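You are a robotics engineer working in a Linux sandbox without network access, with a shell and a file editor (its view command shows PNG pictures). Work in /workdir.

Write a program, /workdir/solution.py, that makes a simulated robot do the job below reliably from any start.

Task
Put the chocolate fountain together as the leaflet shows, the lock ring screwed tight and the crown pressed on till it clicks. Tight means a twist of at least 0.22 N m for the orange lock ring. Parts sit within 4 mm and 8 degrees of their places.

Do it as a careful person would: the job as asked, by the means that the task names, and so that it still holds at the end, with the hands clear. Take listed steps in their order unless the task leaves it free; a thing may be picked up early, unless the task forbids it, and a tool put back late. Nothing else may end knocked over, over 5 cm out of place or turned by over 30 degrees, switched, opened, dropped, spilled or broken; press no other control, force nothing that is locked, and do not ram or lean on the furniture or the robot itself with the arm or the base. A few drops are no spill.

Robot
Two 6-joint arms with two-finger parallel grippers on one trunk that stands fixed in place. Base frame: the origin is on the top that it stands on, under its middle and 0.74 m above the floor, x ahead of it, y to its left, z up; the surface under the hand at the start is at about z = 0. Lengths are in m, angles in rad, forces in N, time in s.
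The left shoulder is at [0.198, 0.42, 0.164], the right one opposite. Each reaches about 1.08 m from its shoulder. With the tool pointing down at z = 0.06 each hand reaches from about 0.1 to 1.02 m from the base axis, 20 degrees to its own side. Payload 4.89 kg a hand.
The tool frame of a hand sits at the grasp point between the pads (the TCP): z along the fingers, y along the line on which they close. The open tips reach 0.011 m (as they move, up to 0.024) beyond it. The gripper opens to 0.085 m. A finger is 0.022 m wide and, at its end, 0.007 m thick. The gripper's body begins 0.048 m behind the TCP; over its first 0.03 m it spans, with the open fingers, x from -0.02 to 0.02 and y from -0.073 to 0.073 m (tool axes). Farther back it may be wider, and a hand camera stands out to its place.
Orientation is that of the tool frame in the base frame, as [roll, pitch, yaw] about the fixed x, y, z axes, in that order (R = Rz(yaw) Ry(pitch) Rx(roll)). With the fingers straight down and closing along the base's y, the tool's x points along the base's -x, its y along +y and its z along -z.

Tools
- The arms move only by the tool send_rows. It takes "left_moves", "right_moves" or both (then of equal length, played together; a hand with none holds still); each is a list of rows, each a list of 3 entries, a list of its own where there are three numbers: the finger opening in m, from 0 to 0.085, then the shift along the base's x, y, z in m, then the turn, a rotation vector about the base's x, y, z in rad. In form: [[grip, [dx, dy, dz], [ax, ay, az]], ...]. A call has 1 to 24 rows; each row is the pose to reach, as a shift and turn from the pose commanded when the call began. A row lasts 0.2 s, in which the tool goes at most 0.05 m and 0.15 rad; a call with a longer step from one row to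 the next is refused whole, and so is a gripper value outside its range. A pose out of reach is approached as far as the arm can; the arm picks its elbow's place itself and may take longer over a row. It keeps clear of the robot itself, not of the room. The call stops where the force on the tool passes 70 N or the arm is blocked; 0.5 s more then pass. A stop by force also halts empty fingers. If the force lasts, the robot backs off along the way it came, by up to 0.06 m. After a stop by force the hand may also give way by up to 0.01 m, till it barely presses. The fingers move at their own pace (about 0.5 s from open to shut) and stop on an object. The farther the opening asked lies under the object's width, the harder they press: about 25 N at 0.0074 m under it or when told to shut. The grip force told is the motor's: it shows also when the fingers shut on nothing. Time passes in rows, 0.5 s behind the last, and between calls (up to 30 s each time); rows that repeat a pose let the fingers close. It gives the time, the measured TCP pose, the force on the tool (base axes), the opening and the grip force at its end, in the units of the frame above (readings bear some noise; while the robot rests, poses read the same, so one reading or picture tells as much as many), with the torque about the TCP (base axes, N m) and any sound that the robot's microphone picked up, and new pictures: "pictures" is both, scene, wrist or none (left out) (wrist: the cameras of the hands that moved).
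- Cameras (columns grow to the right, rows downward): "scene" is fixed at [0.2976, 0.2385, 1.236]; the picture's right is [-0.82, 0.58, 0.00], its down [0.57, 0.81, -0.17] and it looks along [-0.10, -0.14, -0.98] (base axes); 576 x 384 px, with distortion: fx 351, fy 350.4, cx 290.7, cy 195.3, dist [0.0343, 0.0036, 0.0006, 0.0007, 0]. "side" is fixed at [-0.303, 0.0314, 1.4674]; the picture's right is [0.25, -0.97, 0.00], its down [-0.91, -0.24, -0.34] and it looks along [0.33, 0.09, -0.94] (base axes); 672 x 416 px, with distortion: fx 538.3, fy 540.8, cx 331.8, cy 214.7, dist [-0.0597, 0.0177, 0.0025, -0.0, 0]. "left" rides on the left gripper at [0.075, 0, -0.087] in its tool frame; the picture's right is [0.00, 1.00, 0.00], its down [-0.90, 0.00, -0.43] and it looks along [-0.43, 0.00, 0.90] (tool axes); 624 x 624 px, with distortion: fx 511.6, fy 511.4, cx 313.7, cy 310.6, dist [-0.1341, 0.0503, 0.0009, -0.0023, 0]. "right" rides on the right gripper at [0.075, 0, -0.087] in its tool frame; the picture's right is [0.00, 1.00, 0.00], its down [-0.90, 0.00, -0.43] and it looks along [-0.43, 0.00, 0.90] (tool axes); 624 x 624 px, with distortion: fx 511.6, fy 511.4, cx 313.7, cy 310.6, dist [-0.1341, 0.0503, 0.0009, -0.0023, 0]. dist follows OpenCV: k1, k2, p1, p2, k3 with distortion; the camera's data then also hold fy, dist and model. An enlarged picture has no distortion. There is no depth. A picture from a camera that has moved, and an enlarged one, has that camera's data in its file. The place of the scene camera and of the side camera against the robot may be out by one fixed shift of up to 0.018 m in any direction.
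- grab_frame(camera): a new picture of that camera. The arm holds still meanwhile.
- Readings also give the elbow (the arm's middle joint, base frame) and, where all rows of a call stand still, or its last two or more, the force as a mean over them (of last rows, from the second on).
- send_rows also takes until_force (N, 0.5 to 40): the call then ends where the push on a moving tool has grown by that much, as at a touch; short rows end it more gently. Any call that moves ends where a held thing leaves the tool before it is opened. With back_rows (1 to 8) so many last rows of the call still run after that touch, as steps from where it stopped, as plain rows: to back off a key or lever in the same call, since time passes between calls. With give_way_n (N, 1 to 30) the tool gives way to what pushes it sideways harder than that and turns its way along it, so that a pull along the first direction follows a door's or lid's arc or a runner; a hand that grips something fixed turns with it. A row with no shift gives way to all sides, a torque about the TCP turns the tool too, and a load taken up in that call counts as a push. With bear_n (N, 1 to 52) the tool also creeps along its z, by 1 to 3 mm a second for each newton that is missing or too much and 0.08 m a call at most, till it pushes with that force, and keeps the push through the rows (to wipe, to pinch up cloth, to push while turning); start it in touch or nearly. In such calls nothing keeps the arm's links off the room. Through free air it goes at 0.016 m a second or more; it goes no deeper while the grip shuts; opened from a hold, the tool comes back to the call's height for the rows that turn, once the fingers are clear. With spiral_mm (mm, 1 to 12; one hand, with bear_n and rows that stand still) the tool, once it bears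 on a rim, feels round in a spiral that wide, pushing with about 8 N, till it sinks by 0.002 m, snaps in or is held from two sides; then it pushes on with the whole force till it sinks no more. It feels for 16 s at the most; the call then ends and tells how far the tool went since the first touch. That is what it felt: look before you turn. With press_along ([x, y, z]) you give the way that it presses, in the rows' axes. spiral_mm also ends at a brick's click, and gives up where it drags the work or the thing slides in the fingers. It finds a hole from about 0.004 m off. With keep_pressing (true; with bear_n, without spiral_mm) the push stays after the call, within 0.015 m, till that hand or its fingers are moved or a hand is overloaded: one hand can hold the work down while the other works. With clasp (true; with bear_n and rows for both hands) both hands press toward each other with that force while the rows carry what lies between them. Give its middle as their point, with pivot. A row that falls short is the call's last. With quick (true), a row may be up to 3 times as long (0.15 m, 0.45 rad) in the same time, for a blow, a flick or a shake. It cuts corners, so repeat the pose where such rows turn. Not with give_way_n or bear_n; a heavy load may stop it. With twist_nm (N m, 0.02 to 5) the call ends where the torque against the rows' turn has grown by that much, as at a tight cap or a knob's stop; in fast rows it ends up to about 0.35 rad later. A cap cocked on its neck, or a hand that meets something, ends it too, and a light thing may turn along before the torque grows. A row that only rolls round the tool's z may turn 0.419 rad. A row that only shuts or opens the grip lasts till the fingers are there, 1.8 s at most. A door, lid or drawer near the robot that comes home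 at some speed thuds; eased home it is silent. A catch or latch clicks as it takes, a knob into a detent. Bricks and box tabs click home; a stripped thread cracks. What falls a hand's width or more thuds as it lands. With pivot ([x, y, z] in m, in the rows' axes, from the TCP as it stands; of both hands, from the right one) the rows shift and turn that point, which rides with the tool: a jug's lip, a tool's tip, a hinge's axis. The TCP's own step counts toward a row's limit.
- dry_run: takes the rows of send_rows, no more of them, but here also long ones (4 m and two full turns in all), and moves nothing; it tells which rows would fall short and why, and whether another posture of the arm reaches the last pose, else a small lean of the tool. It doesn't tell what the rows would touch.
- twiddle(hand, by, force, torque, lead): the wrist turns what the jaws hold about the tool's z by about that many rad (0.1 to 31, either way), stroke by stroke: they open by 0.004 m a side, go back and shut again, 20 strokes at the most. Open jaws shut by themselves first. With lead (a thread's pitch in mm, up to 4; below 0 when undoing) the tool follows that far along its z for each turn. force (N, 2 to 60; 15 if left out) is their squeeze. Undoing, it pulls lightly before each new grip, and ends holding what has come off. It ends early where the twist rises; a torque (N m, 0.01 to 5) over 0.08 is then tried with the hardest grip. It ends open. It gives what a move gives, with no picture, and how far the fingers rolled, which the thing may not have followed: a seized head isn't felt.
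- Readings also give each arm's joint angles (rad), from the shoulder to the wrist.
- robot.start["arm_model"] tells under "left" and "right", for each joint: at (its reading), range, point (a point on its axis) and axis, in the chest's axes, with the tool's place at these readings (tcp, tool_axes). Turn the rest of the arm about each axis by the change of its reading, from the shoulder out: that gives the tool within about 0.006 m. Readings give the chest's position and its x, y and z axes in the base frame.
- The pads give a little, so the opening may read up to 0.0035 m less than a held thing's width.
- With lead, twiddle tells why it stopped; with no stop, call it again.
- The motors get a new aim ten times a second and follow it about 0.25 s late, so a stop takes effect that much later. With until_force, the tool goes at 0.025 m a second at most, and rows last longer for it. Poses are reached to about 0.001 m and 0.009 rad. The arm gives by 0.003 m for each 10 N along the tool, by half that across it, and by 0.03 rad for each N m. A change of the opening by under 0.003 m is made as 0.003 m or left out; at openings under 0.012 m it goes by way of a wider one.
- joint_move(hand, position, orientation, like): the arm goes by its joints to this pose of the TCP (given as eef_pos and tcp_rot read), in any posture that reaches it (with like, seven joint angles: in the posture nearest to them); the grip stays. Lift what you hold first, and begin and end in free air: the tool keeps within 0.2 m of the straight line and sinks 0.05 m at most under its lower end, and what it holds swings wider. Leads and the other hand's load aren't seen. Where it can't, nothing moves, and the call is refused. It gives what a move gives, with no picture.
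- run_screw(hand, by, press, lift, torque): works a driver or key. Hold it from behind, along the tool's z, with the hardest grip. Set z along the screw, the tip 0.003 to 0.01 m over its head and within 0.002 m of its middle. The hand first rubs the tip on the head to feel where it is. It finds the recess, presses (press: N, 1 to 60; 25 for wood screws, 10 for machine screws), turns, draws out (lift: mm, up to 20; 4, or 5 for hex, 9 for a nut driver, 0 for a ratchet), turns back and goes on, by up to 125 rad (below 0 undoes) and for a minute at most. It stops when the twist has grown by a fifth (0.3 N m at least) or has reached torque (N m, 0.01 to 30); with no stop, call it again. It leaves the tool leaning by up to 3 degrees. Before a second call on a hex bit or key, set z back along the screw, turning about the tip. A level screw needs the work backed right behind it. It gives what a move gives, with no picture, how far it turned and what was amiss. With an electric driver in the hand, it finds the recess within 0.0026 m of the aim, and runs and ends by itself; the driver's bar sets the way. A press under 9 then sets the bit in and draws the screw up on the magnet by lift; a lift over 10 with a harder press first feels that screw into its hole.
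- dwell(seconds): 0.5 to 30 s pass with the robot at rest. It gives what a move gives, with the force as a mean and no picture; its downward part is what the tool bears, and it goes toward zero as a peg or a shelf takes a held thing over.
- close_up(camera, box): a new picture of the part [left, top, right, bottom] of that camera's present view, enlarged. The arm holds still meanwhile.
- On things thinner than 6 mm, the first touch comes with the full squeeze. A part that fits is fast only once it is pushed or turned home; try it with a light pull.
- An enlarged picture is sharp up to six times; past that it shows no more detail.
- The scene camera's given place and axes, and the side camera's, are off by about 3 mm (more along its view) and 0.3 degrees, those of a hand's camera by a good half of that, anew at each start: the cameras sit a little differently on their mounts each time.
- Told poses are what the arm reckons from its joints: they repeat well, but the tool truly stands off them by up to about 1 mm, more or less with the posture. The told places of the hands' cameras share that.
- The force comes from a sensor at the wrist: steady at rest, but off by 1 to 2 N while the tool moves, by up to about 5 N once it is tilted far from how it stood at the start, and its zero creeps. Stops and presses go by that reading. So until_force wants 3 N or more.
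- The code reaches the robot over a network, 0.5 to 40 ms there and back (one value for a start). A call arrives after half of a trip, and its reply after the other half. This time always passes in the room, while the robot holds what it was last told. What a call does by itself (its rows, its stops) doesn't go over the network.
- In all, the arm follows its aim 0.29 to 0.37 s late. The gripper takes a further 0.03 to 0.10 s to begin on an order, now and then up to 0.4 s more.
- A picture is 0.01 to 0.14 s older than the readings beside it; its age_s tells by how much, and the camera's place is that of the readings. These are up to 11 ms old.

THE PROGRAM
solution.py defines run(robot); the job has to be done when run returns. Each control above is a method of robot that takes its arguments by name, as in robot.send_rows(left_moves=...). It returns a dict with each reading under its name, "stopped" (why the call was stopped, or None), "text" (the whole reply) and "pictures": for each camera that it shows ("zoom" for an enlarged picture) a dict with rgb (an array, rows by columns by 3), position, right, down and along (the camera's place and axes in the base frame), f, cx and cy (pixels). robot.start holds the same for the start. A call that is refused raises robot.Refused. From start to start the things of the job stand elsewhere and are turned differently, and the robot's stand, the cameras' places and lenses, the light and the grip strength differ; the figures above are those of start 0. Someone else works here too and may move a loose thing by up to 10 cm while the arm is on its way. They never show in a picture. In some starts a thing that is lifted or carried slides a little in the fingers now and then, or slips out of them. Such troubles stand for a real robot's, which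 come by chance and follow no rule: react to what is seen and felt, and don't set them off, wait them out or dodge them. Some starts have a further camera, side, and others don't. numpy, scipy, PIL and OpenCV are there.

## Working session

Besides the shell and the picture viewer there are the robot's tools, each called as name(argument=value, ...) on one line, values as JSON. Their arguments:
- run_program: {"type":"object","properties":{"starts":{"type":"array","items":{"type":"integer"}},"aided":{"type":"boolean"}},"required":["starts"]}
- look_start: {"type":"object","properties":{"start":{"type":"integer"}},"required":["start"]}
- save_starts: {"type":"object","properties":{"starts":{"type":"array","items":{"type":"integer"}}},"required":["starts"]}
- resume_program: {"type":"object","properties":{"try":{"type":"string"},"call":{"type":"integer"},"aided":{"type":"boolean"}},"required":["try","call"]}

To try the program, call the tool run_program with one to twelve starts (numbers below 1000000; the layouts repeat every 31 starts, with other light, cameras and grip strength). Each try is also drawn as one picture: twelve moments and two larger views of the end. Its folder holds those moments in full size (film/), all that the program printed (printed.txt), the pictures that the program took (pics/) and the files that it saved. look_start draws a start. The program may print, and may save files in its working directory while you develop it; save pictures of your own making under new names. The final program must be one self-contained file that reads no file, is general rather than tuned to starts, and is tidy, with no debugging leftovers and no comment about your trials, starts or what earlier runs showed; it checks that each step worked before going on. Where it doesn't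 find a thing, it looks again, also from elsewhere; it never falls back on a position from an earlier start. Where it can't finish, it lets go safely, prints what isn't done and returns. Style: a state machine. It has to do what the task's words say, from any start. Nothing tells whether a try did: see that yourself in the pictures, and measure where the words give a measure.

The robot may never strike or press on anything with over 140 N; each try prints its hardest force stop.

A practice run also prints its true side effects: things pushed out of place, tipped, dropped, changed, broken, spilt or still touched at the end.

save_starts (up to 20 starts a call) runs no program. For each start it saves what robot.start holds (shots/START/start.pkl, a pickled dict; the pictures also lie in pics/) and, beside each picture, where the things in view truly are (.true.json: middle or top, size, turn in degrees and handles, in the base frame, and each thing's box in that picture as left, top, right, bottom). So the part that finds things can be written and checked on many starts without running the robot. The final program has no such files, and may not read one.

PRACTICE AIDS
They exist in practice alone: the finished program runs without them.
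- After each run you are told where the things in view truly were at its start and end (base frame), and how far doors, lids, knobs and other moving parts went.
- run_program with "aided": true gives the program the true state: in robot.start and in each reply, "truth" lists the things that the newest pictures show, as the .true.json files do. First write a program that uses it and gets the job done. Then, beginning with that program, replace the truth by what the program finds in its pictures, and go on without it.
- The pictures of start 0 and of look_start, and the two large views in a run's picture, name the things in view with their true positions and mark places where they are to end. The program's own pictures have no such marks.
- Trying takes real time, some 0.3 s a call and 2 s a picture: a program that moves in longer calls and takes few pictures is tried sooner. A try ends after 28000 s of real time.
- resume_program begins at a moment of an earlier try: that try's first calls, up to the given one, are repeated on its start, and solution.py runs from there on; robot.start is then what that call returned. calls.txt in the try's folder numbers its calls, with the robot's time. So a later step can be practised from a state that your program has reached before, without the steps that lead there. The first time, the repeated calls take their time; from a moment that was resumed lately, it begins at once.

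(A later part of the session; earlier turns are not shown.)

View /workdir/m.png

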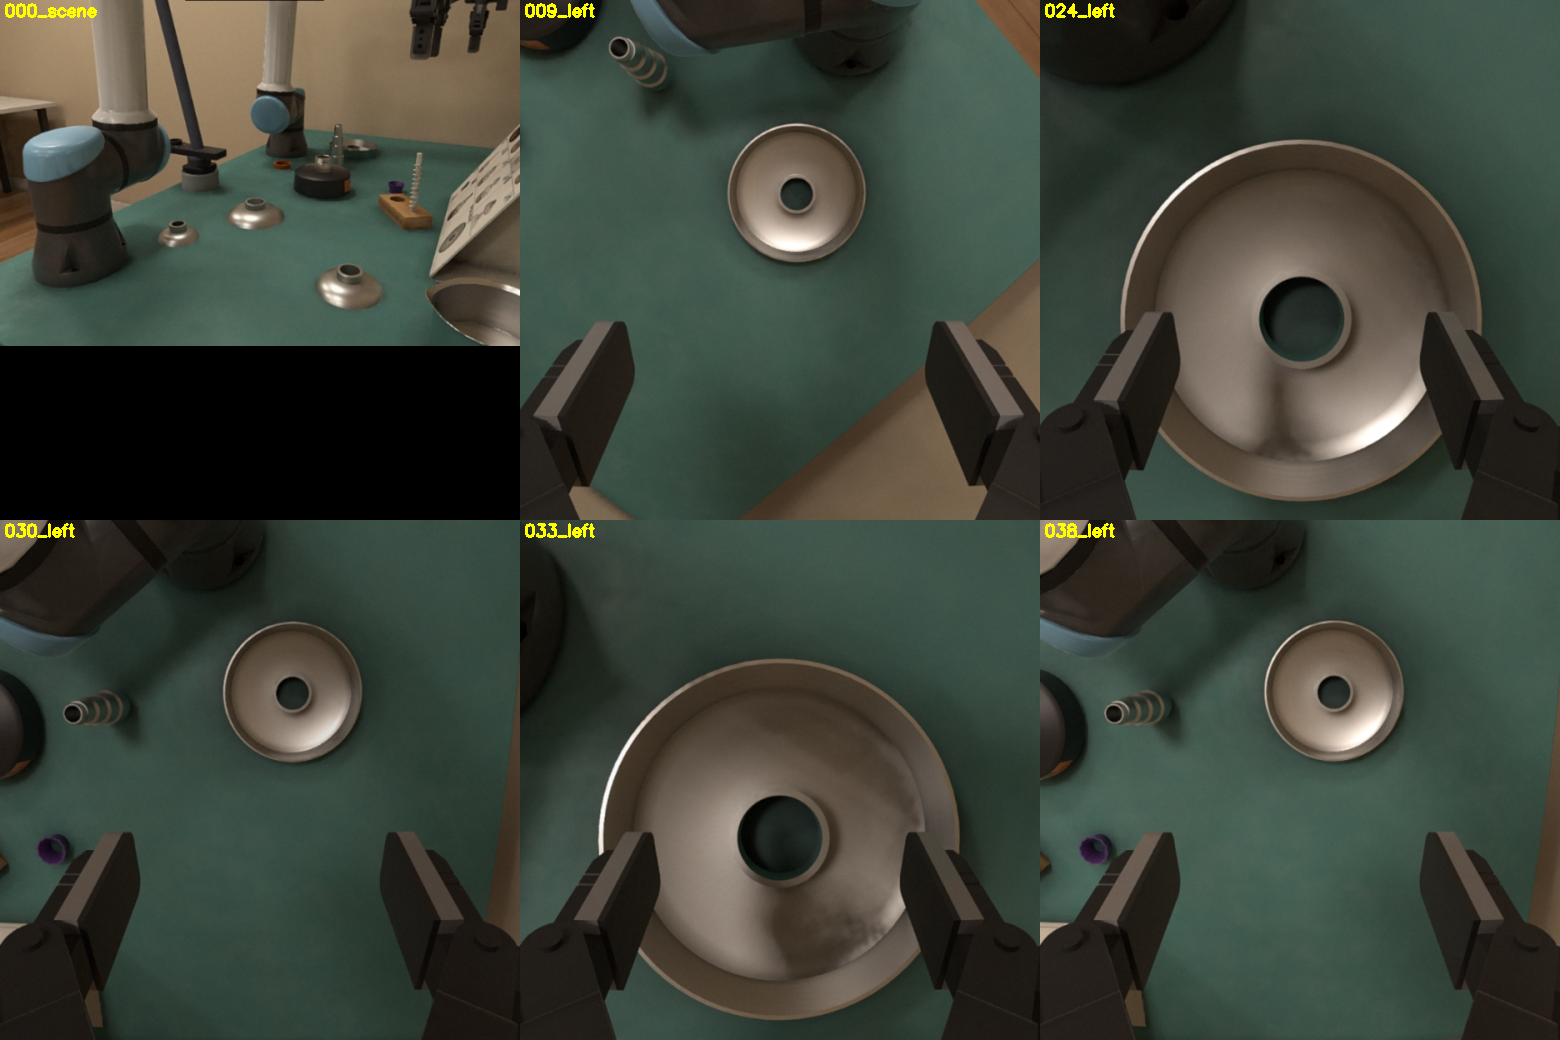

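```bash
cd /workdir; cat src/80_assembly.py
```

```text
# ------------------------------------------------------------------------------------------- the state machine

THREAD_START = 0.083        # the lock ring's foot rests here before it is screwed down
THREAD_PITCH_MM = 3.0
TIGHT = 0.35                # N m, well over the twist that the task asks for
HOME_PUSH = 35              # N, more than any push fit takes


class Assembly:
    """The job. Each state is a method that does one step, checks it and returns the next state.

    The main round, once for each part after the survey, and followed by finish:
        choose -> approach -> reach -> grasp -> carry -> align -> insert -> inspect -> choose
    A part that has to be stood up or handed over:     grasp -> set_down -> choose
    A tier that has fallen upside down:                grasp -> set_down -> topple -> search -> choose
    A column that has met the auger in vain:           carry -> set_down -> choose -> inspect (the auger)
    The lock ring:                                     inspect -> tighten (or loosen) -> inspect
    A crown that has not clicked:                      inspect -> press -> inspect
    A setback in any state:                            recover -> carry, set_down, inspect, search or choose
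    Too many setbacks:                                 give_up
    """

    SETBACKS = 12           # so many are put up with for each part; having to set it down counts as one

    def __init__(self, robot):
        self.robot = robot
        self.shop = Workplace(robot)
        self.part, self.arm, self.plan = BASIN, self.shop.arms[0], None
        self.setbacks, self.jams = Counter(), Counter()
        self.last_seen = None               # the pose in which the part was seen or held last
        self.secured = None                 # how the lock ring or the crown has been made fast, once it has
        self.auger_lean = None              # how far the auger's top stands off the axis, till the column meets it

    def run(self):
        state = self.survey
        while state is not None:
            state = self.attempt(state)
            if state is not None and self.setbacks[self.part] > self.SETBACKS:
                state = self.give_up()

    def attempt(self, state):
        """Whatever goes wrong counts as a setback, so that the program never ends with a part in the air."""
        try:
            return state()
        except Exception as setback:
            self.note(setback)
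            return self.recover

    def note(self, setback):
        print(f"{self.part.name}: {setback}")
        self.setbacks[self.part] += 1

    @property
    def clicked(self):
        """Has the crown clicked? From then on it is not to be lifted, for the column would come with it."""
        return self.part is CROWN and any("snap" in arm.sounds for arm in self.shop.arms)

    # Finding and taking a part

    def survey(self):
        """Look over the whole table for the leaflet and for all parts whose places are not known."""
        self.shop.park_both()
        Search(self.shop).run(self.shop.table.work_area, least=4)
        return self.choose

    def choose(self):
        """Pick the next part, the arm and the grip."""
        shop = self.shop
        if len(shop.fitted) == len(LEAFLET_ORDER):
            return self.finish
        self.part = LEAFLET_ORDER[len(shop.fitted)]
        if self.part not in shop.places or BASE not in shop.places:
            return self.survey
        if self.part is COLUMN and self.auger_lean is None and not shop.on_fountain(shop.places[COLUMN]):
            self.part, self.last_seen = shop.fitted.pop(), shop.places[BASE]
            return self.inspect
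        for arm in shop.arms:
            arm.sounds = ""
        self.plan = next_plan(shop)
        self.part = self.plan.grip.part
        self.take_over(self.plan.arm)
        return self.approach

    def take_over(self, arm):
        """Make this arm the working one, with the other out of its way."""
        self.shop.park(self.shop.other(arm))
        self.arm = arm
        if not arm.calibrated:
            calibrate(self.shop, arm)

    def approach(self):
        """Go over the part and measure where it is now."""
        self.arm.grip = self.plan.grip.opening
        self.shop.travel(self.arm, [self.plan.tool.raised(HOVER)])
        self.measure_part(tolerance=0.014)
        return self.reach

    def measure_part(self, tolerance):
        """Look at the part below the hand and aim the grip anew."""
        shop, part, plan = self.shop, self.part, self.plan
        before = self.last_seen = shop.places.pop(part)
        view = shop.look(self.arm)
        match = measure_fitted(shop, view, part) if shop.on_fountain(before) else view.locate_resting(part, before)
        if not match.confirms:
            raise Setback("it is not where it was")
        shop.places[part] = match.pose
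        aim = plan.tool
        plan.tool = min(plan.grip.tool_poses(match.pose), key=aim.angle_to)
        if length(plan.tool.p - aim.p) > tolerance:
            raise Setback("it has moved")

    def reach(self):
        """Lower the open fingers round the part, and see that it is still there."""
        arm, plan = self.arm, self.plan
        arm.move([plan.grip.short_of(plan.tool, gap) for gap in (0.06, 0.032)], 0.5)
        if arm.feel(plan.tool, 0.025, 5):
            self.shop.note_bump(arm)
            raise Setback("the fingers met something on their way down")
        self.measure_part(tolerance=0.004)
        return self.grasp

    def grasp(self):
        """Shut the fingers, see by their opening that they hold the part, and lift it."""
        shop, arm, part, plan = self.shop, self.arm, self.part, self.plan
        arm.set_grip(0.0)
        if abs(arm.opening - plan.grip.width) > plan.grip.tolerance:
            raise Setback(f"the fingers shut to {arm.opening / MM:.0f} mm")
        place = self.last_seen = shop.places.pop(part)
        shop.bumps.clear()
        meant = plan.grip.hold.pose
        missed = arm.pose.inward(plan.tool.outward(meant.p)) - meant.p
        arm.hold = replace(plan.grip.hold, pose=meant.shifted([1, 0, 1] * missed))
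        way_up = [arm.pose.shifted(shift) for shift in Chooser(shop, part).lift(place)]
        arm.move(way_up[:1], 0.2)
        arm.move(way_up[1:], 0.5)
        return self.carry if plan.spot is None else self.set_down

    def check_hold(self):
        """See that the part is still in the hand and, unless the fingers hide it, how it sits there."""
        arm = self.arm
        if not arm.grips(self.plan.grip.width):
            raise Setback("it is not in the hand")
        match = measure_hold(arm)
        if match.edges > 0.4:
            arm.hold.pose = arm.pose.relate(match.pose)

    def let_go(self, top):
        """Open the fingers and rise till they are clear above a height."""
        arm = self.arm
        arm.set_grip(self.plan.grip.opening)
        arm.hold = None
        arm.rise(max(0.06, top + 0.05 - arm.pose.p[2]), 0.4)

    def resting_spot(self):
        """Where the held part can be left: where it stood, or else on a free spot."""
        origin, spots = self.last_seen, Chooser(self.shop, self.part).free_spots(self.part.solid.radius)
        stood_well = origin.stands and abs(origin.p[2] - self.part.floors[0]) < 0.003
        return origin.p if stood_well or not len(spots) else spots[0]

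    def set_down(self):
        """Put the part on a free spot, to take it anew from there."""
        shop, arm, part, spot = self.shop, self.arm, self.part, self.plan.spot
        poses, costs = Chooser(shop, part).put_costs(arm, arm.hold, spot)
        planned = np.array([pose.angle_to(self.plan.put) < 0.13 for pose in poses])
        shop.travel(arm, [pose.raised(HOVER) for pose in arm.handiest(poses, costs - 2 * planned)])
        shop.look(arm)
        self.check_hold()
        high, near, down = (arm.hold.tool_for(spot + height * UP, arm.yaw) for height in (0.04, 0.008, -0.003))
        arm.move([high], 0.4)
        if not arm.feel(near, 0.02, 5):
            arm.feel(down, 0.006, 3)
        self.setbacks[part] += 1
        if arm.hold.by_rim:
            return self.topple
        shop.places[part] = Pose(flat(arm.held_pose.p)) if arm.held_pose.stands else arm.held_pose
        self.let_go(part.solid.height)
        return self.choose

    def topple(self):
        """Let a tier that has been set on its edge fall upright. Where it comes to rest has to be seen."""
        arm = self.arm
        self.last_seen, arm.hold = arm.held_pose, None
        arm.set_grip(self.plan.grip.opening)
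        arm.move([shedding(arm.pose)], 0.25)
        arm.rise(HOVER, 0.4)
        return self.search

    # Fitting it

    def carry(self):
        """Bring the part over the fountain, to where the camera sees most of the fountain past it."""
        shop, arm, part = self.shop, self.arm, self.part
        if part is COLUMN and self.auger_lean is None:
            self.plan.spot = self.resting_spot()
            return self.set_down
        poses, costs = Chooser(shop, part).put_costs(arm, arm.hold)
        rise = part.mouth + 0.02 - part.seat - arm.hold.shortfall()
        solid, place = stacked(shop.fitted).solid, shop.places[BASE]
        for pose in arm.handiest(poses, costs)[:8]:
            above = pose.raised(rise)
            points = place.outward(solid.outline(place.inward(above.carry(arm.mount).p), 16)[0])
            ahead = np.cross(pose.R[:, 1], UP)
            stands = [above.shifted(way * ahead + side * pose.R[:, 1] + lift * UP)
                      for way in np.arange(-0.1, 0.125, 0.01) for side in (0, -0.04, 0.04) for lift in (0, 0.03)]
            shares = shop.visible_shares(arm, stands, points, np.exp((points[:, 2] - solid.height) / 0.04))
            merits = shares + (shares > 0) - [2 * length(stand.p - above.p) for stand in stands]
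            path = shop.path(arm, stands[merits.argmax()])
            if path:
                arm.move(path)
                return self.align
        raise Setback("there is no way to the fountain")

    def align(self):
        """Measure both the part in the hand and the fountain in one picture, so that its errors cancel."""
        view = self.shop.look(self.arm)
        self.check_hold()
        sight_fountain(self.shop, view, self.shop.fitted)
        return self.insert

    def insert(self):
        """Lower the part along the fountain's axis till it sits."""
        shop, arm, part = self.shop, self.arm, self.part
        yaw, axis = arm.yaw, shop.places[BASE].p
        seat = (THREAD_START if part is RING else part.seat) + arm.hold.shortfall()
        entry = axis
        if part is COLUMN:
            entry, self.auger_lean = axis + self.auger_lean, None

        def at(height, over):
            return arm.hold.tool_for(over + height * UP, yaw)

        arm.move([at(max(arm.held_pose.p[2], part.mouth + 0.012), entry), at(part.mouth + 0.008, entry)], 0.3)
        way = [at(part.mouth - 0.012, entry), at(part.mouth - 0.04, axis)] if part is COLUMN else []
        stuck = any(arm.feel(pose, 0.02, 5) for pose in way + [at(seat + 0.005, axis)])
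        slack = {RING: 0.004, CROWN: 0.006}.get(part, 0.009)
        on_rim = slack < arm.held_pose.p[2] - seat < (0.04 if part is COLUMN else np.inf)
        if stuck and on_rim and self.jams[part] and not self.clicked:
            arm.stand(3, bear_n=8, spiral_mm=4, press_along=[0, 0, -1])
            axis = flat(arm.held_pose.p)
            stuck = arm.held_pose.p[2] > seat + 0.006 and arm.feel(at(seat + 0.005, axis), 0.02, 5)
        for depth, force in ((0.004, 12), (0.011, 20)) if part is CROWN else ((0.0012, 4),):
            if not stuck and not self.clicked:
                arm.feel(at(seat - depth, axis), 0.006, force)
        short = arm.held_pose.p[2] - seat
        if short > slack and not self.clicked:
            self.jams[part] += 1
            if self.jams[part] % 2 == 0 and part is not AUGER:
                self.plan.spot = self.resting_spot()        # the next attempt begins with a new grip
            raise Setback(f"it stuck {short / MM:.0f} mm above its seat")
        self.secured = "clicked home" if self.clicked else None
        self.last_seen = arm.held_pose
        self.let_go(max(part.mouth, seat + part.solid.height))
        return self.inspect

    def upright_over_fountain(self, height, opening):
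        """Bring a hand that points straight down over the fountain: the one with more room to turn there."""
        shop = self.shop
        poses = [Pose(shop.places[BASE].p + height * UP, tool_axes(yaw)) for yaw in YAWS]
        offers = []
        for rank, _ in enumerate(shop.berthings()):
            for arm in shop.arms:
                planner = shop.planner(arm, [BASE], opening=opening, other_parked=True)
                joints = arm.kinematics.solve_poses(poses)
                room = np.where(planner.barred(arm.joints, joints), -1.0, planner.clearance(joints))
                merit = np.clip(room, -0.03, 0.01).mean() + 0.002 * (arm is self.arm) - 0.0005 * rank
                goals = [poses[i].raised(0.06) for i in np.argsort(np.abs(joints[:, 5])) if room[i] > 0]
                offers.append((merit, arm, goals, dict(shop.berths)))
        _, arm, goals, shop.berths = max(offers, key=lambda offer: offer[0])
        self.take_over(arm)
        arm.grip = opening
        shop.travel(arm, goals)

    def spin_ring(self, way, torque):
        """Reach round the lock ring and run it down its thread (way 1) or up (way -1), till it resists."""
        shop = self.shop
        grip = Grip.standing(RING, 0.0)
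        self.upright_over_fountain(THREAD_START + grip.tool.p[2], grip.opening)
        arm = self.arm
        ring = measure_fitted(shop, shop.look(arm), RING)
        if not ring.confirms:
            raise Setback("it is not on the neck")
        tool = Pose(shop.places[BASE].p + (ring.pose.p[2] + grip.tool.p[2]) * UP, tool_axes(arm.yaw))
        arm.move([tool.raised(0.02)], 0.4)
        if arm.feel(tool, 0.02, 6):
            raise Setback("the fingers do not get down round it")
        arm.reply = self.robot.twiddle(hand=arm.name, by=20 * way, force=15, torque=torque, lead=THREAD_PITCH_MM * way)

    def twist_ring(self):
        """Turn the ring on in small steps, bearing down so that the base stays put. Tells the twist that it holds."""
        arm = self.arm
        idle, twists = arm.read("moment")[2], [0.0]
        for opening in (RING.grip_width - 0.004, 0.0):
            arm.set_grip(opening)
            for _ in range(12):
                arm.send([Pose(arm.pose.p, turn(-0.02 * UP) @ arm.pose.R)], bear_n=8)
                twists.append(arm.read("moment")[2] - idle)
                if min(twists[-3:]) >= TIGHT:
                    return min(twists[-3:])
        return min(twists[-3:])

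    def tighten(self):
        """Run the lock ring down, lightly at the first attempt, and twist it tight."""
        self.spin_ring(1, TIGHT if self.jams["thread"] else 0.06)
        twist = self.twist_ring()
        self.let_go(RING.mouth)
        if twist < TIGHT:
            self.jams["thread"] += 1
            raise Setback(f"it holds a twist of only {twist:.2f} N m")
        self.secured = f"screwed tight with {twist:.2f} N m"
        return self.inspect

    def loosen(self):
        """Back off a ring that has gone tight above its seat, to start it anew."""
        self.note("it is tight above its seat")
        self.spin_ring(-1, 2.5 * TIGHT)
        self.let_go(RING.mouth)
        self.secured = None
        return self.inspect

    def press(self):
        """Push the crown with the fingertips on its rim, till it clicks or is felt to be home already."""
        opening = 2 * (CROWN.solid.radius - 4.5 * MM)
        height = CROWN.seat + CROWN.solid.height + fingertip(opening)
        self.upright_over_fountain(height, opening)
        arm = self.arm
        sight_fountain(self.shop, self.shop.look(arm), LEAFLET_ORDER)
        tool = Pose(self.shop.places[BASE].p + height * UP, tool_axes(arm.yaw))
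        arm.move([tool.raised(0.015)], 0.3)
        home = any(arm.feel(tool.raised(-depth), 0.008, HOME_PUSH) or self.clicked for depth in (0.004, 0.02))
        arm.move([tool.raised(0.06)], 0.4)
        if not home:
            raise Setback("it was not under the fingertips")
        self.secured = "clicked home" if self.clicked else f"pushed home with {HOME_PUSH} N"
        return self.inspect

    def inspect(self):
        """See from the side whether the part sits in its place."""
        shop, part = self.shop, self.part
        astray = None
        for view in side_views(shop, self.arm, part):
            match = measure_fitted(shop, view, part)
            if not match.confirms:
                continue
            rise = match.pose.p[2] - part.seat
            if part is RING and not self.secured and match.pose.p[2] < THREAD_START + 0.003:
                return self.tighten
            if part is CROWN and not self.secured and match.pose.lean < 0.2:
                return self.press
            if abs(rise) < 0.0035 and match.pose.lean < (0.125 if part is AUGER else 0.08):
                print(f"{part.name}: {self.secured or 'fitted'}, {rise / MM:+.1f} mm from its seat, "
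                      f"leaning by {np.degrees(match.pose.lean):.1f} degrees")
                if part is AUGER:
                    self.auger_lean = flat(match.pose.axis) * part.solid.height
                shop.fitted.append(part)
                self.secured = self.last_seen = None
                return self.choose
            astray = match.pose
        if astray is None:
            self.note("it is not on the fountain")
            return self.search
        if part is RING and self.secured:
            return self.loosen
        if self.clicked:
            raise Setback("it has clicked, but does not look home")
        shop.places[part], self.secured = astray, None
        raise Setback("it does not sit in its place")

    # Setbacks and endings

    def search(self):
        """Look for a part that is missing, first round where it was last."""
        table = self.shop.table
        near = length(table.points - flat(self.last_seen.p)) < 0.14 + self.part.solid.radius
        Search(self.shop).run(near + 0.02 * table.work_area, least=1)
        return self.choose

    def recover(self):
        """Get the hand clear after a setback, and pick the job up again."""
        shop, arm, part = self.shop, self.arm, self.part
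        if arm.hold is not None and arm.grips(self.plan.grip.width) and not self.clicked:
            arm.rise(max(part.mouth + 0.02 - arm.held_pose.p[2], 0.01), 0.3)
            return self.carry if self.plan.spot is None else self.set_down
        if arm.hold is not None:
            self.last_seen, arm.hold = arm.held_pose, None
            shop.fallen.add(part)
        if self.plan is not None:
            arm.set_grip(max(arm.grip, self.plan.grip.opening))
            if self.plan.grip.hold.by_rim and length(arm.pose.p - self.plan.tool.p) < 0.03:
                arm.move([self.plan.grip.short_of(arm.pose, 0.032)], 0.2)
        if arm.pose.p[2] < 0.3:
            arm.rise(HOVER, 0.4)
        if self.setbacks[part] % 3 == 0:
            shop.park_both()                # an arm may be in the way of what keeps failing
        if part in shop.places or BASE not in shop.places or self.last_seen is None:
            return self.choose
        return self.inspect if length(flat(self.last_seen.p - shop.places[BASE].p)) < 0.11 else self.search

    def finish(self):
        """Look at the whole fountain once more, and get the hands clear."""
        shop = self.shop
        whole = any(sight_fountain(shop, view, shop.fitted) for view in side_views(shop, self.arm, MEDIUM_TIER))
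        shop.park_both()
        print("The fountain is put together." if whole else "All parts are on, but the last look does not confirm it.")

    def give_up(self):
        """Put down what is held, get the hands clear, and tell what is not done."""
        for step in (self.recover, self.put_back, self.put_down_here, self.shop.park_both):
            self.attempt(step)
        left = [part.name for part in LEAFLET_ORDER if part not in self.shop.fitted]
        print("Not done: " + (", ".join(left) or "the last look at the fountain"))

    def put_back(self):
        """Set a held part down out of the way."""
        if self.arm.hold is not None:
            self.plan.spot = self.resting_spot()
            self.set_down()

    def put_down_here(self):
        """Lower a part that is still held till it touches, and let go."""
        arm = self.arm
        if arm.hold is not None:
            arm.feel(arm.pose.raised(-arm.held_pose.p[2]), 0.02, 4)
            self.let_go(arm.held_pose.p[2] + self.part.solid.height)


def run(robot):
    Assembly(robot).run()
```

```bash
cd /workdir; cat src/15_vision.py; cat dev.py; cat runs/057_start3113/pics/024_left.json
```

```text
# ------------------------------------------------------------------------------------------------------ seeing

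FOUND = 0.85                # the least merit of a match that is taken for real from close by


class Lens:
    """How a camera maps directions to pixels."""

    def __init__(self, picture):
        self.focal = np.array([picture["f"], picture.get("fy", picture["f"])])
        self.centre = np.array([picture["cx"], picture["cy"]])
        self.distortion = np.array(picture.get("dist", np.zeros(5)), float)
        self.shape = picture["rgb"].shape[:2]

    def project(self, points):
        """The pixels (column, row) of points in the camera's axes."""
        x, y = np.moveaxis(np.clip(points[..., :2] / np.maximum(points[..., 2:], 1e-6), -1.3, 1.3), -1, 0)
        k1, k2, p1, p2, k3 = self.distortion
        r2 = x * x + y * y
        stretch = 1 + r2 * (k1 + r2 * (k2 + r2 * k3))
        bent = [x * stretch + 2 * p1 * x * y + p2 * (r2 + 2 * x * x),
                y * stretch + 2 * p2 * x * y + p1 * (r2 + 2 * y * y)]
        return np.stack(bent, axis=-1) * self.focal + self.centre

    def rays(self, pixels):
        """Directions, in the camera's axes, that these pixels look along."""
        rays = np.ones((len(pixels), 3))
        rays[:, :2] = 0
        for _ in range(8):
            rays[:, :2] += (pixels - self.project(rays)) / self.focal
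        return unit(rays)


def nearest(pixels, shape):
    """The rows and columns of the nearest pixels; beyond the picture's border, those at the border."""
    return tuple(np.clip(pixels[..., 1 - i] + 0.5, 0, shape[i] - 1).astype(int) for i in (0, 1))


def pick(image, pixels):
    return image[nearest(pixels, image.shape)]


def colour_masks(rgb):
    """Which pixels have which colour. The green table serves as the reference for the camera's tint."""
    light = np.log(cv2.GaussianBlur(rgb.astype(np.float32), (0, 0), 1.2) + 6)
    red, blue = light[..., 0] - light[..., 1], light[..., 2] - light[..., 1]
    table = (red < -0.11) & (blue < 0.02) & (blue > red - 0.02)
    level = light[..., 1] - (np.median(light[table][:, 1]) if table.sum() > 500 else 4.5)
    orange = (red > 0.55) & (blue < -0.3)
    purple = (blue > 0.3) & (red > -0.1)
    plain = ~(table | orange | purple)
    return {"table": table & (level > -1.0), "orange": orange, "purple": purple, "dark": plain & (level < -0.1),
            "steel": plain & (level > -0.45), "white": plain & (level > -0.1) & (red < 0.3) & (blue > -0.36),
            "any": np.ones_like(plain)}


@dataclass
class Match:
    """Where a solid was seen, and which share of its edges and of its faces looked as they should."""
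    pose: Pose
    edges: float = 0.0
    colour: float = 0.0
    doubt: float = np.inf       # how far its place may be off
    shown: float = 0.0          # the share of its outline that was in view

    @property
    def merit(self):
        return self.edges + 0.5 * self.colour

    @property
    def confirms(self):
        """Is it good enough for a thing that was expected about there?"""
        return self.merit > FOUND or self.edges > 0.6

    def unless(self, other, lead):
        """This match, unless the edges of the other one are better by more than the lead."""
        return other if other.edges > self.edges + lead else self


def merit_of(match):
    return match.merit


class View:
    """A picture, the pose of its camera, and the mask of those pixels that the robot does not hide."""

    WAYS = 8
    EDGE = 0.03

    def __init__(self, lens, camera, rgb, clear):
        self.lens, self.camera, self.rgb, self.clear = lens, camera, rgb, clear
        self.colours = colour_masks(rgb)
        self.light = cv2.GaussianBlur(np.log(rgb.astype(np.float32) + 20), (0, 0), 0.8)

    def project(self, points):
        return self.lens.project(self.camera.inward(points))

    def pixel_size(self, point):
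        return length(point - self.camera.p) / self.lens.focal[0]

    @cached_property
    def reduced(self):
        """The same view with a third of the pixels each way."""
        rgb, hidden = (cv2.resize(image, None, fx=1 / 3, fy=1 / 3, interpolation=cv2.INTER_AREA)
                       for image in (self.rgb, 255 * (~self.clear).astype(np.uint8)))
        (f, fy), (cx, cy) = self.lens.focal / 3, (self.lens.centre - 1) / 3
        lens = Lens({"rgb": rgb, "f": f, "fy": fy, "cx": cx, "cy": cy, "dist": self.lens.distortion})
        return View(lens, self.camera, rgb, hidden == 0)

    @cached_property
    def edge_maps(self):
        """For each way that an edge may face: near 1 close to such an edge, near 0 on plain or busy ground."""
        by_column, by_row = (cv2.Sobel(self.light, cv2.CV_32F, *order, scale=1 / 8) for order in ((1, 0), (0, 1)))
        angles = np.pi * np.arange(self.WAYS, dtype=np.float32) / self.WAYS
        slopes = np.array([length(by_column * np.cos(a) + by_row * np.sin(a)) for a in angles])
        edges = np.clip((slopes - 1.6 * np.roll(slopes, self.WAYS // 2, axis=0) - 0.01) / (1.5 * self.EDGE), 0, 1)
        spread = np.array([cv2.dilate(edge, np.ones((3, 3))) for edge in edges])
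        return (spread - 0.6 * np.roll(spread, self.WAYS // 2, axis=0)) * self.clear

    def _outline(self, solid, pose, spacing):
        """Edge points, some pixels apart, and the ways across them in the picture."""
        count = np.clip(0.126 / (spacing * self.pixel_size(pose.p)), 16, 480 / spacing)
        points, tangents = solid.outline(pose.inward(self.camera.p), count)
        points = pose.outward(points)
        along = unit(self.project(points + 0.2 * MM * tangents @ pose.R.T) - self.project(points))
        return points, along[:, ::-1] * [-1, 1]

    def search(self, solid, colour, pose, shifts):
        """The best match of the solid at this pose, moved by one of the shifts."""
        points, across = self._outline(solid, pose, 10)
        ways = np.round(np.arctan2(across[:, 1], across[:, 0]) * self.WAYS / np.pi).astype(int) % self.WAYS
        pixels = self.project(points + shifts[:, None])
        rows, columns = nearest(pixels, self.clear.shape)
        edges = self._share(self.edge_maps[ways, rows, columns], self.clear[rows, columns])
        best = np.argsort(-edges)[:12]
        colours = self._colour_contrast(solid, colour, pose, points, shifts[best])
        choice = np.argmax(edges[best] + 0.5 * colours)
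        return Match(pose.shifted(shifts[best[choice]]), edges[best[choice]], colours[choice])

    @staticmethod
    def _share(good, shown):
        """The good share of what shows. It counts for less where little shows."""
        return (good * shown).sum(axis=-1) / np.maximum(shown.sum(axis=-1), 0.35 * shown.shape[-1] + 1)

    def _colour_contrast(self, solid, colour, pose, outline, shifts):
        """The share of the solid's faces that has the colour, less the share of its surroundings that has it."""
        faces = self.project(pose.outward(solid.surface(pose.inward(self.camera.p))) + shifts[:, None])
        hull = cv2.convexHull(self.project(outline).astype(np.float32))[:, 0]
        hull = np.vstack([hull, hull[:1]])
        gone = np.r_[0, np.cumsum(length(np.diff(hull, axis=0)))]
        rim = np.column_stack([np.interp(np.arange(40) * gone[-1] / 40, gone, side) for side in hull.T])
        rim += 6 * unit(np.roll(rim, -1, axis=0) - np.roll(rim, 1, axis=0))[:, ::-1] * [1, -1]
        around = rim + (self.project(pose.p + shifts) - self.project(pose.p))[:, None]
        inside, outside = (self._share(pick(self.colours[colour], pixels), pick(self.clear, pixels))
                           for pixels in (faces, around))
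        return inside - outside

    def _edge_offsets(self, pixels, across, reach):
        """How far the nearest clear edge lies from each pixel, and how clear it is (0 to 1)."""
        steps = np.arange(-reach - 1, reach + 1.1, 0.5)
        lines = (pixels[:, None] + steps[:, None] * across[:, None]).astype(np.float32)
        light = cv2.remap(self.light, lines, None, cv2.INTER_LINEAR, borderMode=cv2.BORDER_REPLICATE)
        slope = length(light[:, 2:] - light[:, :-2])
        before, here, after = slope[:, :-2], slope[:, 1:-1], slope[:, 2:]
        merit = np.sqrt(here) * ((here >= before) & (here > after)) * np.exp(-(steps[2:-2] / reach) ** 2)
        best = np.arange(len(pixels)), merit.argmax(axis=1)
        vertex = 0.25 * (after - before)[best] / np.maximum((2 * here - before - after)[best], 1e-6)
        strength = np.clip(here[best] / self.EDGE - 0.6, 0, 1) * (merit[best] > 0)
        return steps[2:-2][best[1]] + np.clip(vertex, -0.25, 0.25), strength

    def fit(self, solid, colour, pose, shifts, turns=(), pivot=0.0):
        """Lay the solid's outline on the picture's edges.

        The solid is free to move along the shifts, and to turn by the turns about the point of its axis at the
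        height pivot. The length of each of these vectors tells how much is to be expected.
        """
        shifts, turns = np.reshape(shifts, (-1, 3)), np.reshape(turns, (-1, 3))
        gone = np.zeros(len(shifts) + len(turns))
        for reach in (5, 4, 3, 2, 2, 2):
            points, across = self._outline(solid, pose, 4)
            pixels = self.project(points)
            shown = pick(self.clear, pixels)
            if shown.sum() < 20:
                return Match(pose)
            offsets, strength = self._edge_offsets(pixels, across, reach)
            hinge = pose.outward(pivot * UP)
            motions = [shift + 0 * points for shift in shifts] + [np.cross(axis, points - hinge) for axis in turns]
            effects = np.stack([dot(self.project(points + 0.01 * m) - pixels, across) * 100 for m in motions], axis=1)
            step = 0 * gone
            for _ in range(4):
                misses = offsets - effects @ step
                weights = 0.3 * shown * strength / (1 + (misses / (0.3 * reach)) ** 2)
                firmness = effects.T @ (weights[:, None] * effects) + np.eye(len(gone))
                step = np.linalg.solve(firmness, effects.T @ (weights * offsets) - gone)
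            gone += step
            spin = turn(step[len(shifts):] @ turns)
            pose = Pose(hinge + spin @ (pose.p - hinge) + step[:len(shifts)] @ shifts, spin @ pose.R)
        spread = shifts.T @ np.linalg.inv(firmness)[:len(shifts), :len(shifts)] @ shifts
        edges = self._share(strength * (np.abs(misses) < 1), shown)
        contrast = self._colour_contrast(solid, colour, pose, points, np.zeros((1, 3)))[0]
        return Match(pose, edges, contrast, np.sqrt(np.trace(spread)), shown.mean())

    def scan(self, part, rest, cells):
        """Matches, the best first, of a part that rests on one of the table's cells as it does at the origin."""
        mark = rest.outward(0.8 * part.solid.height * UP)
        reach = int(0.7 * min(part.solid.radius, 0.03) / self.pixel_size(cells.mean(axis=0) + mark)) + 5
        coloured = cv2.blur((self.colours[part.colour] & self.clear).astype(np.float32), (2 * reach + 1,) * 2) > 0.1
        cells = cells[pick(coloured & self.clear, self.project(cells + mark))]
        tiles = np.round(cells / 0.06)
        matches = []
        for tile in np.unique(tiles, axis=0):
            inside = cells[np.all(tiles == tile, axis=1)]
            middle = inside.mean(axis=0)
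            shifts = (inside[:, None] - middle + square(0.005, 0.0025)).reshape(-1, 3)
            matches.append(self.search(part.solid, part.colour, rest.shifted(middle), shifts))
        return sorted(matches, key=merit_of, reverse=True)

    def scan_lying(self, part, cells):
        """Matches, the best first, of a slender part that lies on one of the table's cells."""
        solid, coloured = part.solid, self.colours[part.colour] & self.clear
        middles = cells + 0.8 * solid.radius * UP
        middles = middles[pick(coloured, self.project(middles))]
        streaks = []
        for heading in circle(72)[:36] if len(middles) else ():
            line = middles[:, None] + np.linspace(-0.42, 0.42, 7)[:, None] * solid.height * heading
            on, left, right = (pick(coloured, self.project(line + side * np.cross(UP, heading))).mean(axis=1)
                               for side in (0, solid.radius + 0.008, -solid.radius - 0.008))
            merits = on - np.maximum(left, right)
            streaks.append((merits.max(), flat(middles[merits.argmax()]), heading))
        streaks.sort(key=lambda streak: -streak[0])
        matches = [self.search(solid, part.colour, solid.lying(way).shifted(middle), square(0.024, 0.002))
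                   for merit, middle, heading in streaks[:8] if merit > 0.5 for way in (heading, -heading)]
        return sorted(matches, key=merit_of, reverse=True)

    def locate(self, solid, colour, poses, shifts, turns=(), pivot=0.0, reach=0.012):
        """Search round the poses along the first two of the shifts, then fit the best match.

        A coarse search can take one circle of the outline for the next, so a poor match is searched anew finely.
        """
        def best_in(view, poses, reach):
            steps = square(reach, 1.3 * view.pixel_size(poses[0].p))[:, :2] @ unit(np.array(shifts[:2]))
            found = max((view.search(solid, colour, pose, steps) for pose in poses), key=merit_of)
            return view.fit(solid, colour, found.pose, shifts, turns, pivot)

        pixel = self.pixel_size(poses[0].p)
        coarse = self.reduced if pixel < 0.8 * MM else self
        fine = self if solid.ripple < 2 * pixel else coarse
        match = fine.fit(solid, colour, best_in(coarse, poses, reach).pose, shifts, turns, pivot)
        if match.edges < 0.65 and fine is not coarse and reach > 0.005:
            match = match.unless(best_in(fine, [match.pose], 0.007), 0.1)
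        return match

    def locate_askew(self, dish, pose, spread=0.0):
        """A dish that rests aslant. Its axis is sought up to the spread away from that of the pose."""
        solid, spot = dish.solid, flat(dish.solid.middle(pose))
        axes = [pose.axis] + [pose.R @ turn(tilt) @ UP for tilt in square(0.9, 0.12) if length(tilt) < spread]
        poses = [solid.tipped(unit(flat(axis)), np.arctan2(-axis[2], length(axis[:2]))).shifted(spot) for axis in axes]
        return self.locate(solid, dish.colour, poses, np.diag([3, 3, 1]) * MM, 0.05 * np.eye(3),
                           pivot=solid.MIDDLE * solid.height, reach=0.012 + 0.012 * spread)

    def locate_resting(self, part, pose):
        """A loose part that rests in about this pose. A slender one may lean in its hole, or be propped up."""
        if part in DISHES and np.sin(pose.lean) > 0.05:
            return self.locate_askew(part, pose)
        solid, spot = part.solid, flat(part.solid.middle(pose))
        sliding, middle = np.diag([3, 3, 0.2]) * MM, solid.MIDDLE * solid.height

        def locate(poses, *freedom, **options):
            return self.locate(solid, part.colour, poses, *freedom, pivot=middle, **options)

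        if pose.stands:
            plain = max((locate([Pose(spot + floor * UP)], sliding) for floor in part.floors), key=merit_of)
            if not solid.slender or plain.pose.p[2] < BLOCK_FLOOR / 2:
                return plain
            axes = [unit(UP + slope) for slope in square(0.105, 0.03) if length(slope) < 0.11]
            poses = [Pose.along(spot + (BLOCK_FLOOR + middle) * UP - middle * axis, axis) for axis in axes]
            return plain.unless(locate(poses, sliding, 0.02 * np.eye(3)[:2]), 0.05)
        if not pose.lies:
            return locate([solid.upside_down.shifted(spot)], sliding)
        step = min(4 * MM / solid.height, 0.1)
        headings = [turn(angle * UP) @ unit(flat(pose.axis)) for angle in np.arange(-3, 4) * step]
        poses = [solid.lying(way).shifted(spot) for way in headings]
        unmoved = locate(poses[3:4], 0.7 * sliding, [0.5 * step * UP], reach=MM)
        plain = unmoved.unless(locate(poses, sliding, [step * UP]), 0.05)
        if not solid.slender:
            return plain
        poses = [solid.tipped(way, dip).shifted(spot) for way in headings[1::2] for dip in np.arange(-7, 8) * 0.06]
        askew = locate(poses, 3 * MM * np.eye(3), [step * UP, 0.04 * np.cross(UP, headings[3])])
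        return plain.unless(askew, 0.12) if abs(askew.pose.lean - plain.pose.lean) > 0.05 else plain
"""dev helpers: load the sources"""
import glob,pickle,sys,time,os
def load(upto="99"):
    g=sys._getframe(1).f_globals
    for f in sorted(glob.glob('/workdir/src/*.py')):
        if os.path.basename(f)[:2]<=upto: exec(compile(open(f).read(),f,'exec'),g)
NAMES={'fountain base':'base','fountain basin':'basin','orange lock ring':'lock ring','white auger':'auger','fountain column':'column','large tier':'large tier','medium tier':'medium tier','small tier':'small tier','purple crown':'crown'}
{"position": [0.2443, 0.5303, 0.231], "right": [-0.0026, 1.0, 0.002], "down": [0.9991, 0.0027, -0.0425], "along": [-0.0425, 0.0018, -0.9991], "f": 511.6, "cx": 313.7, "cy": 310.6, "fy": 511.4, "dist": [-0.1341, 0.0503, 0.0009, -0.0023, 0], "model": "radial", "age_s": 0.106}
```

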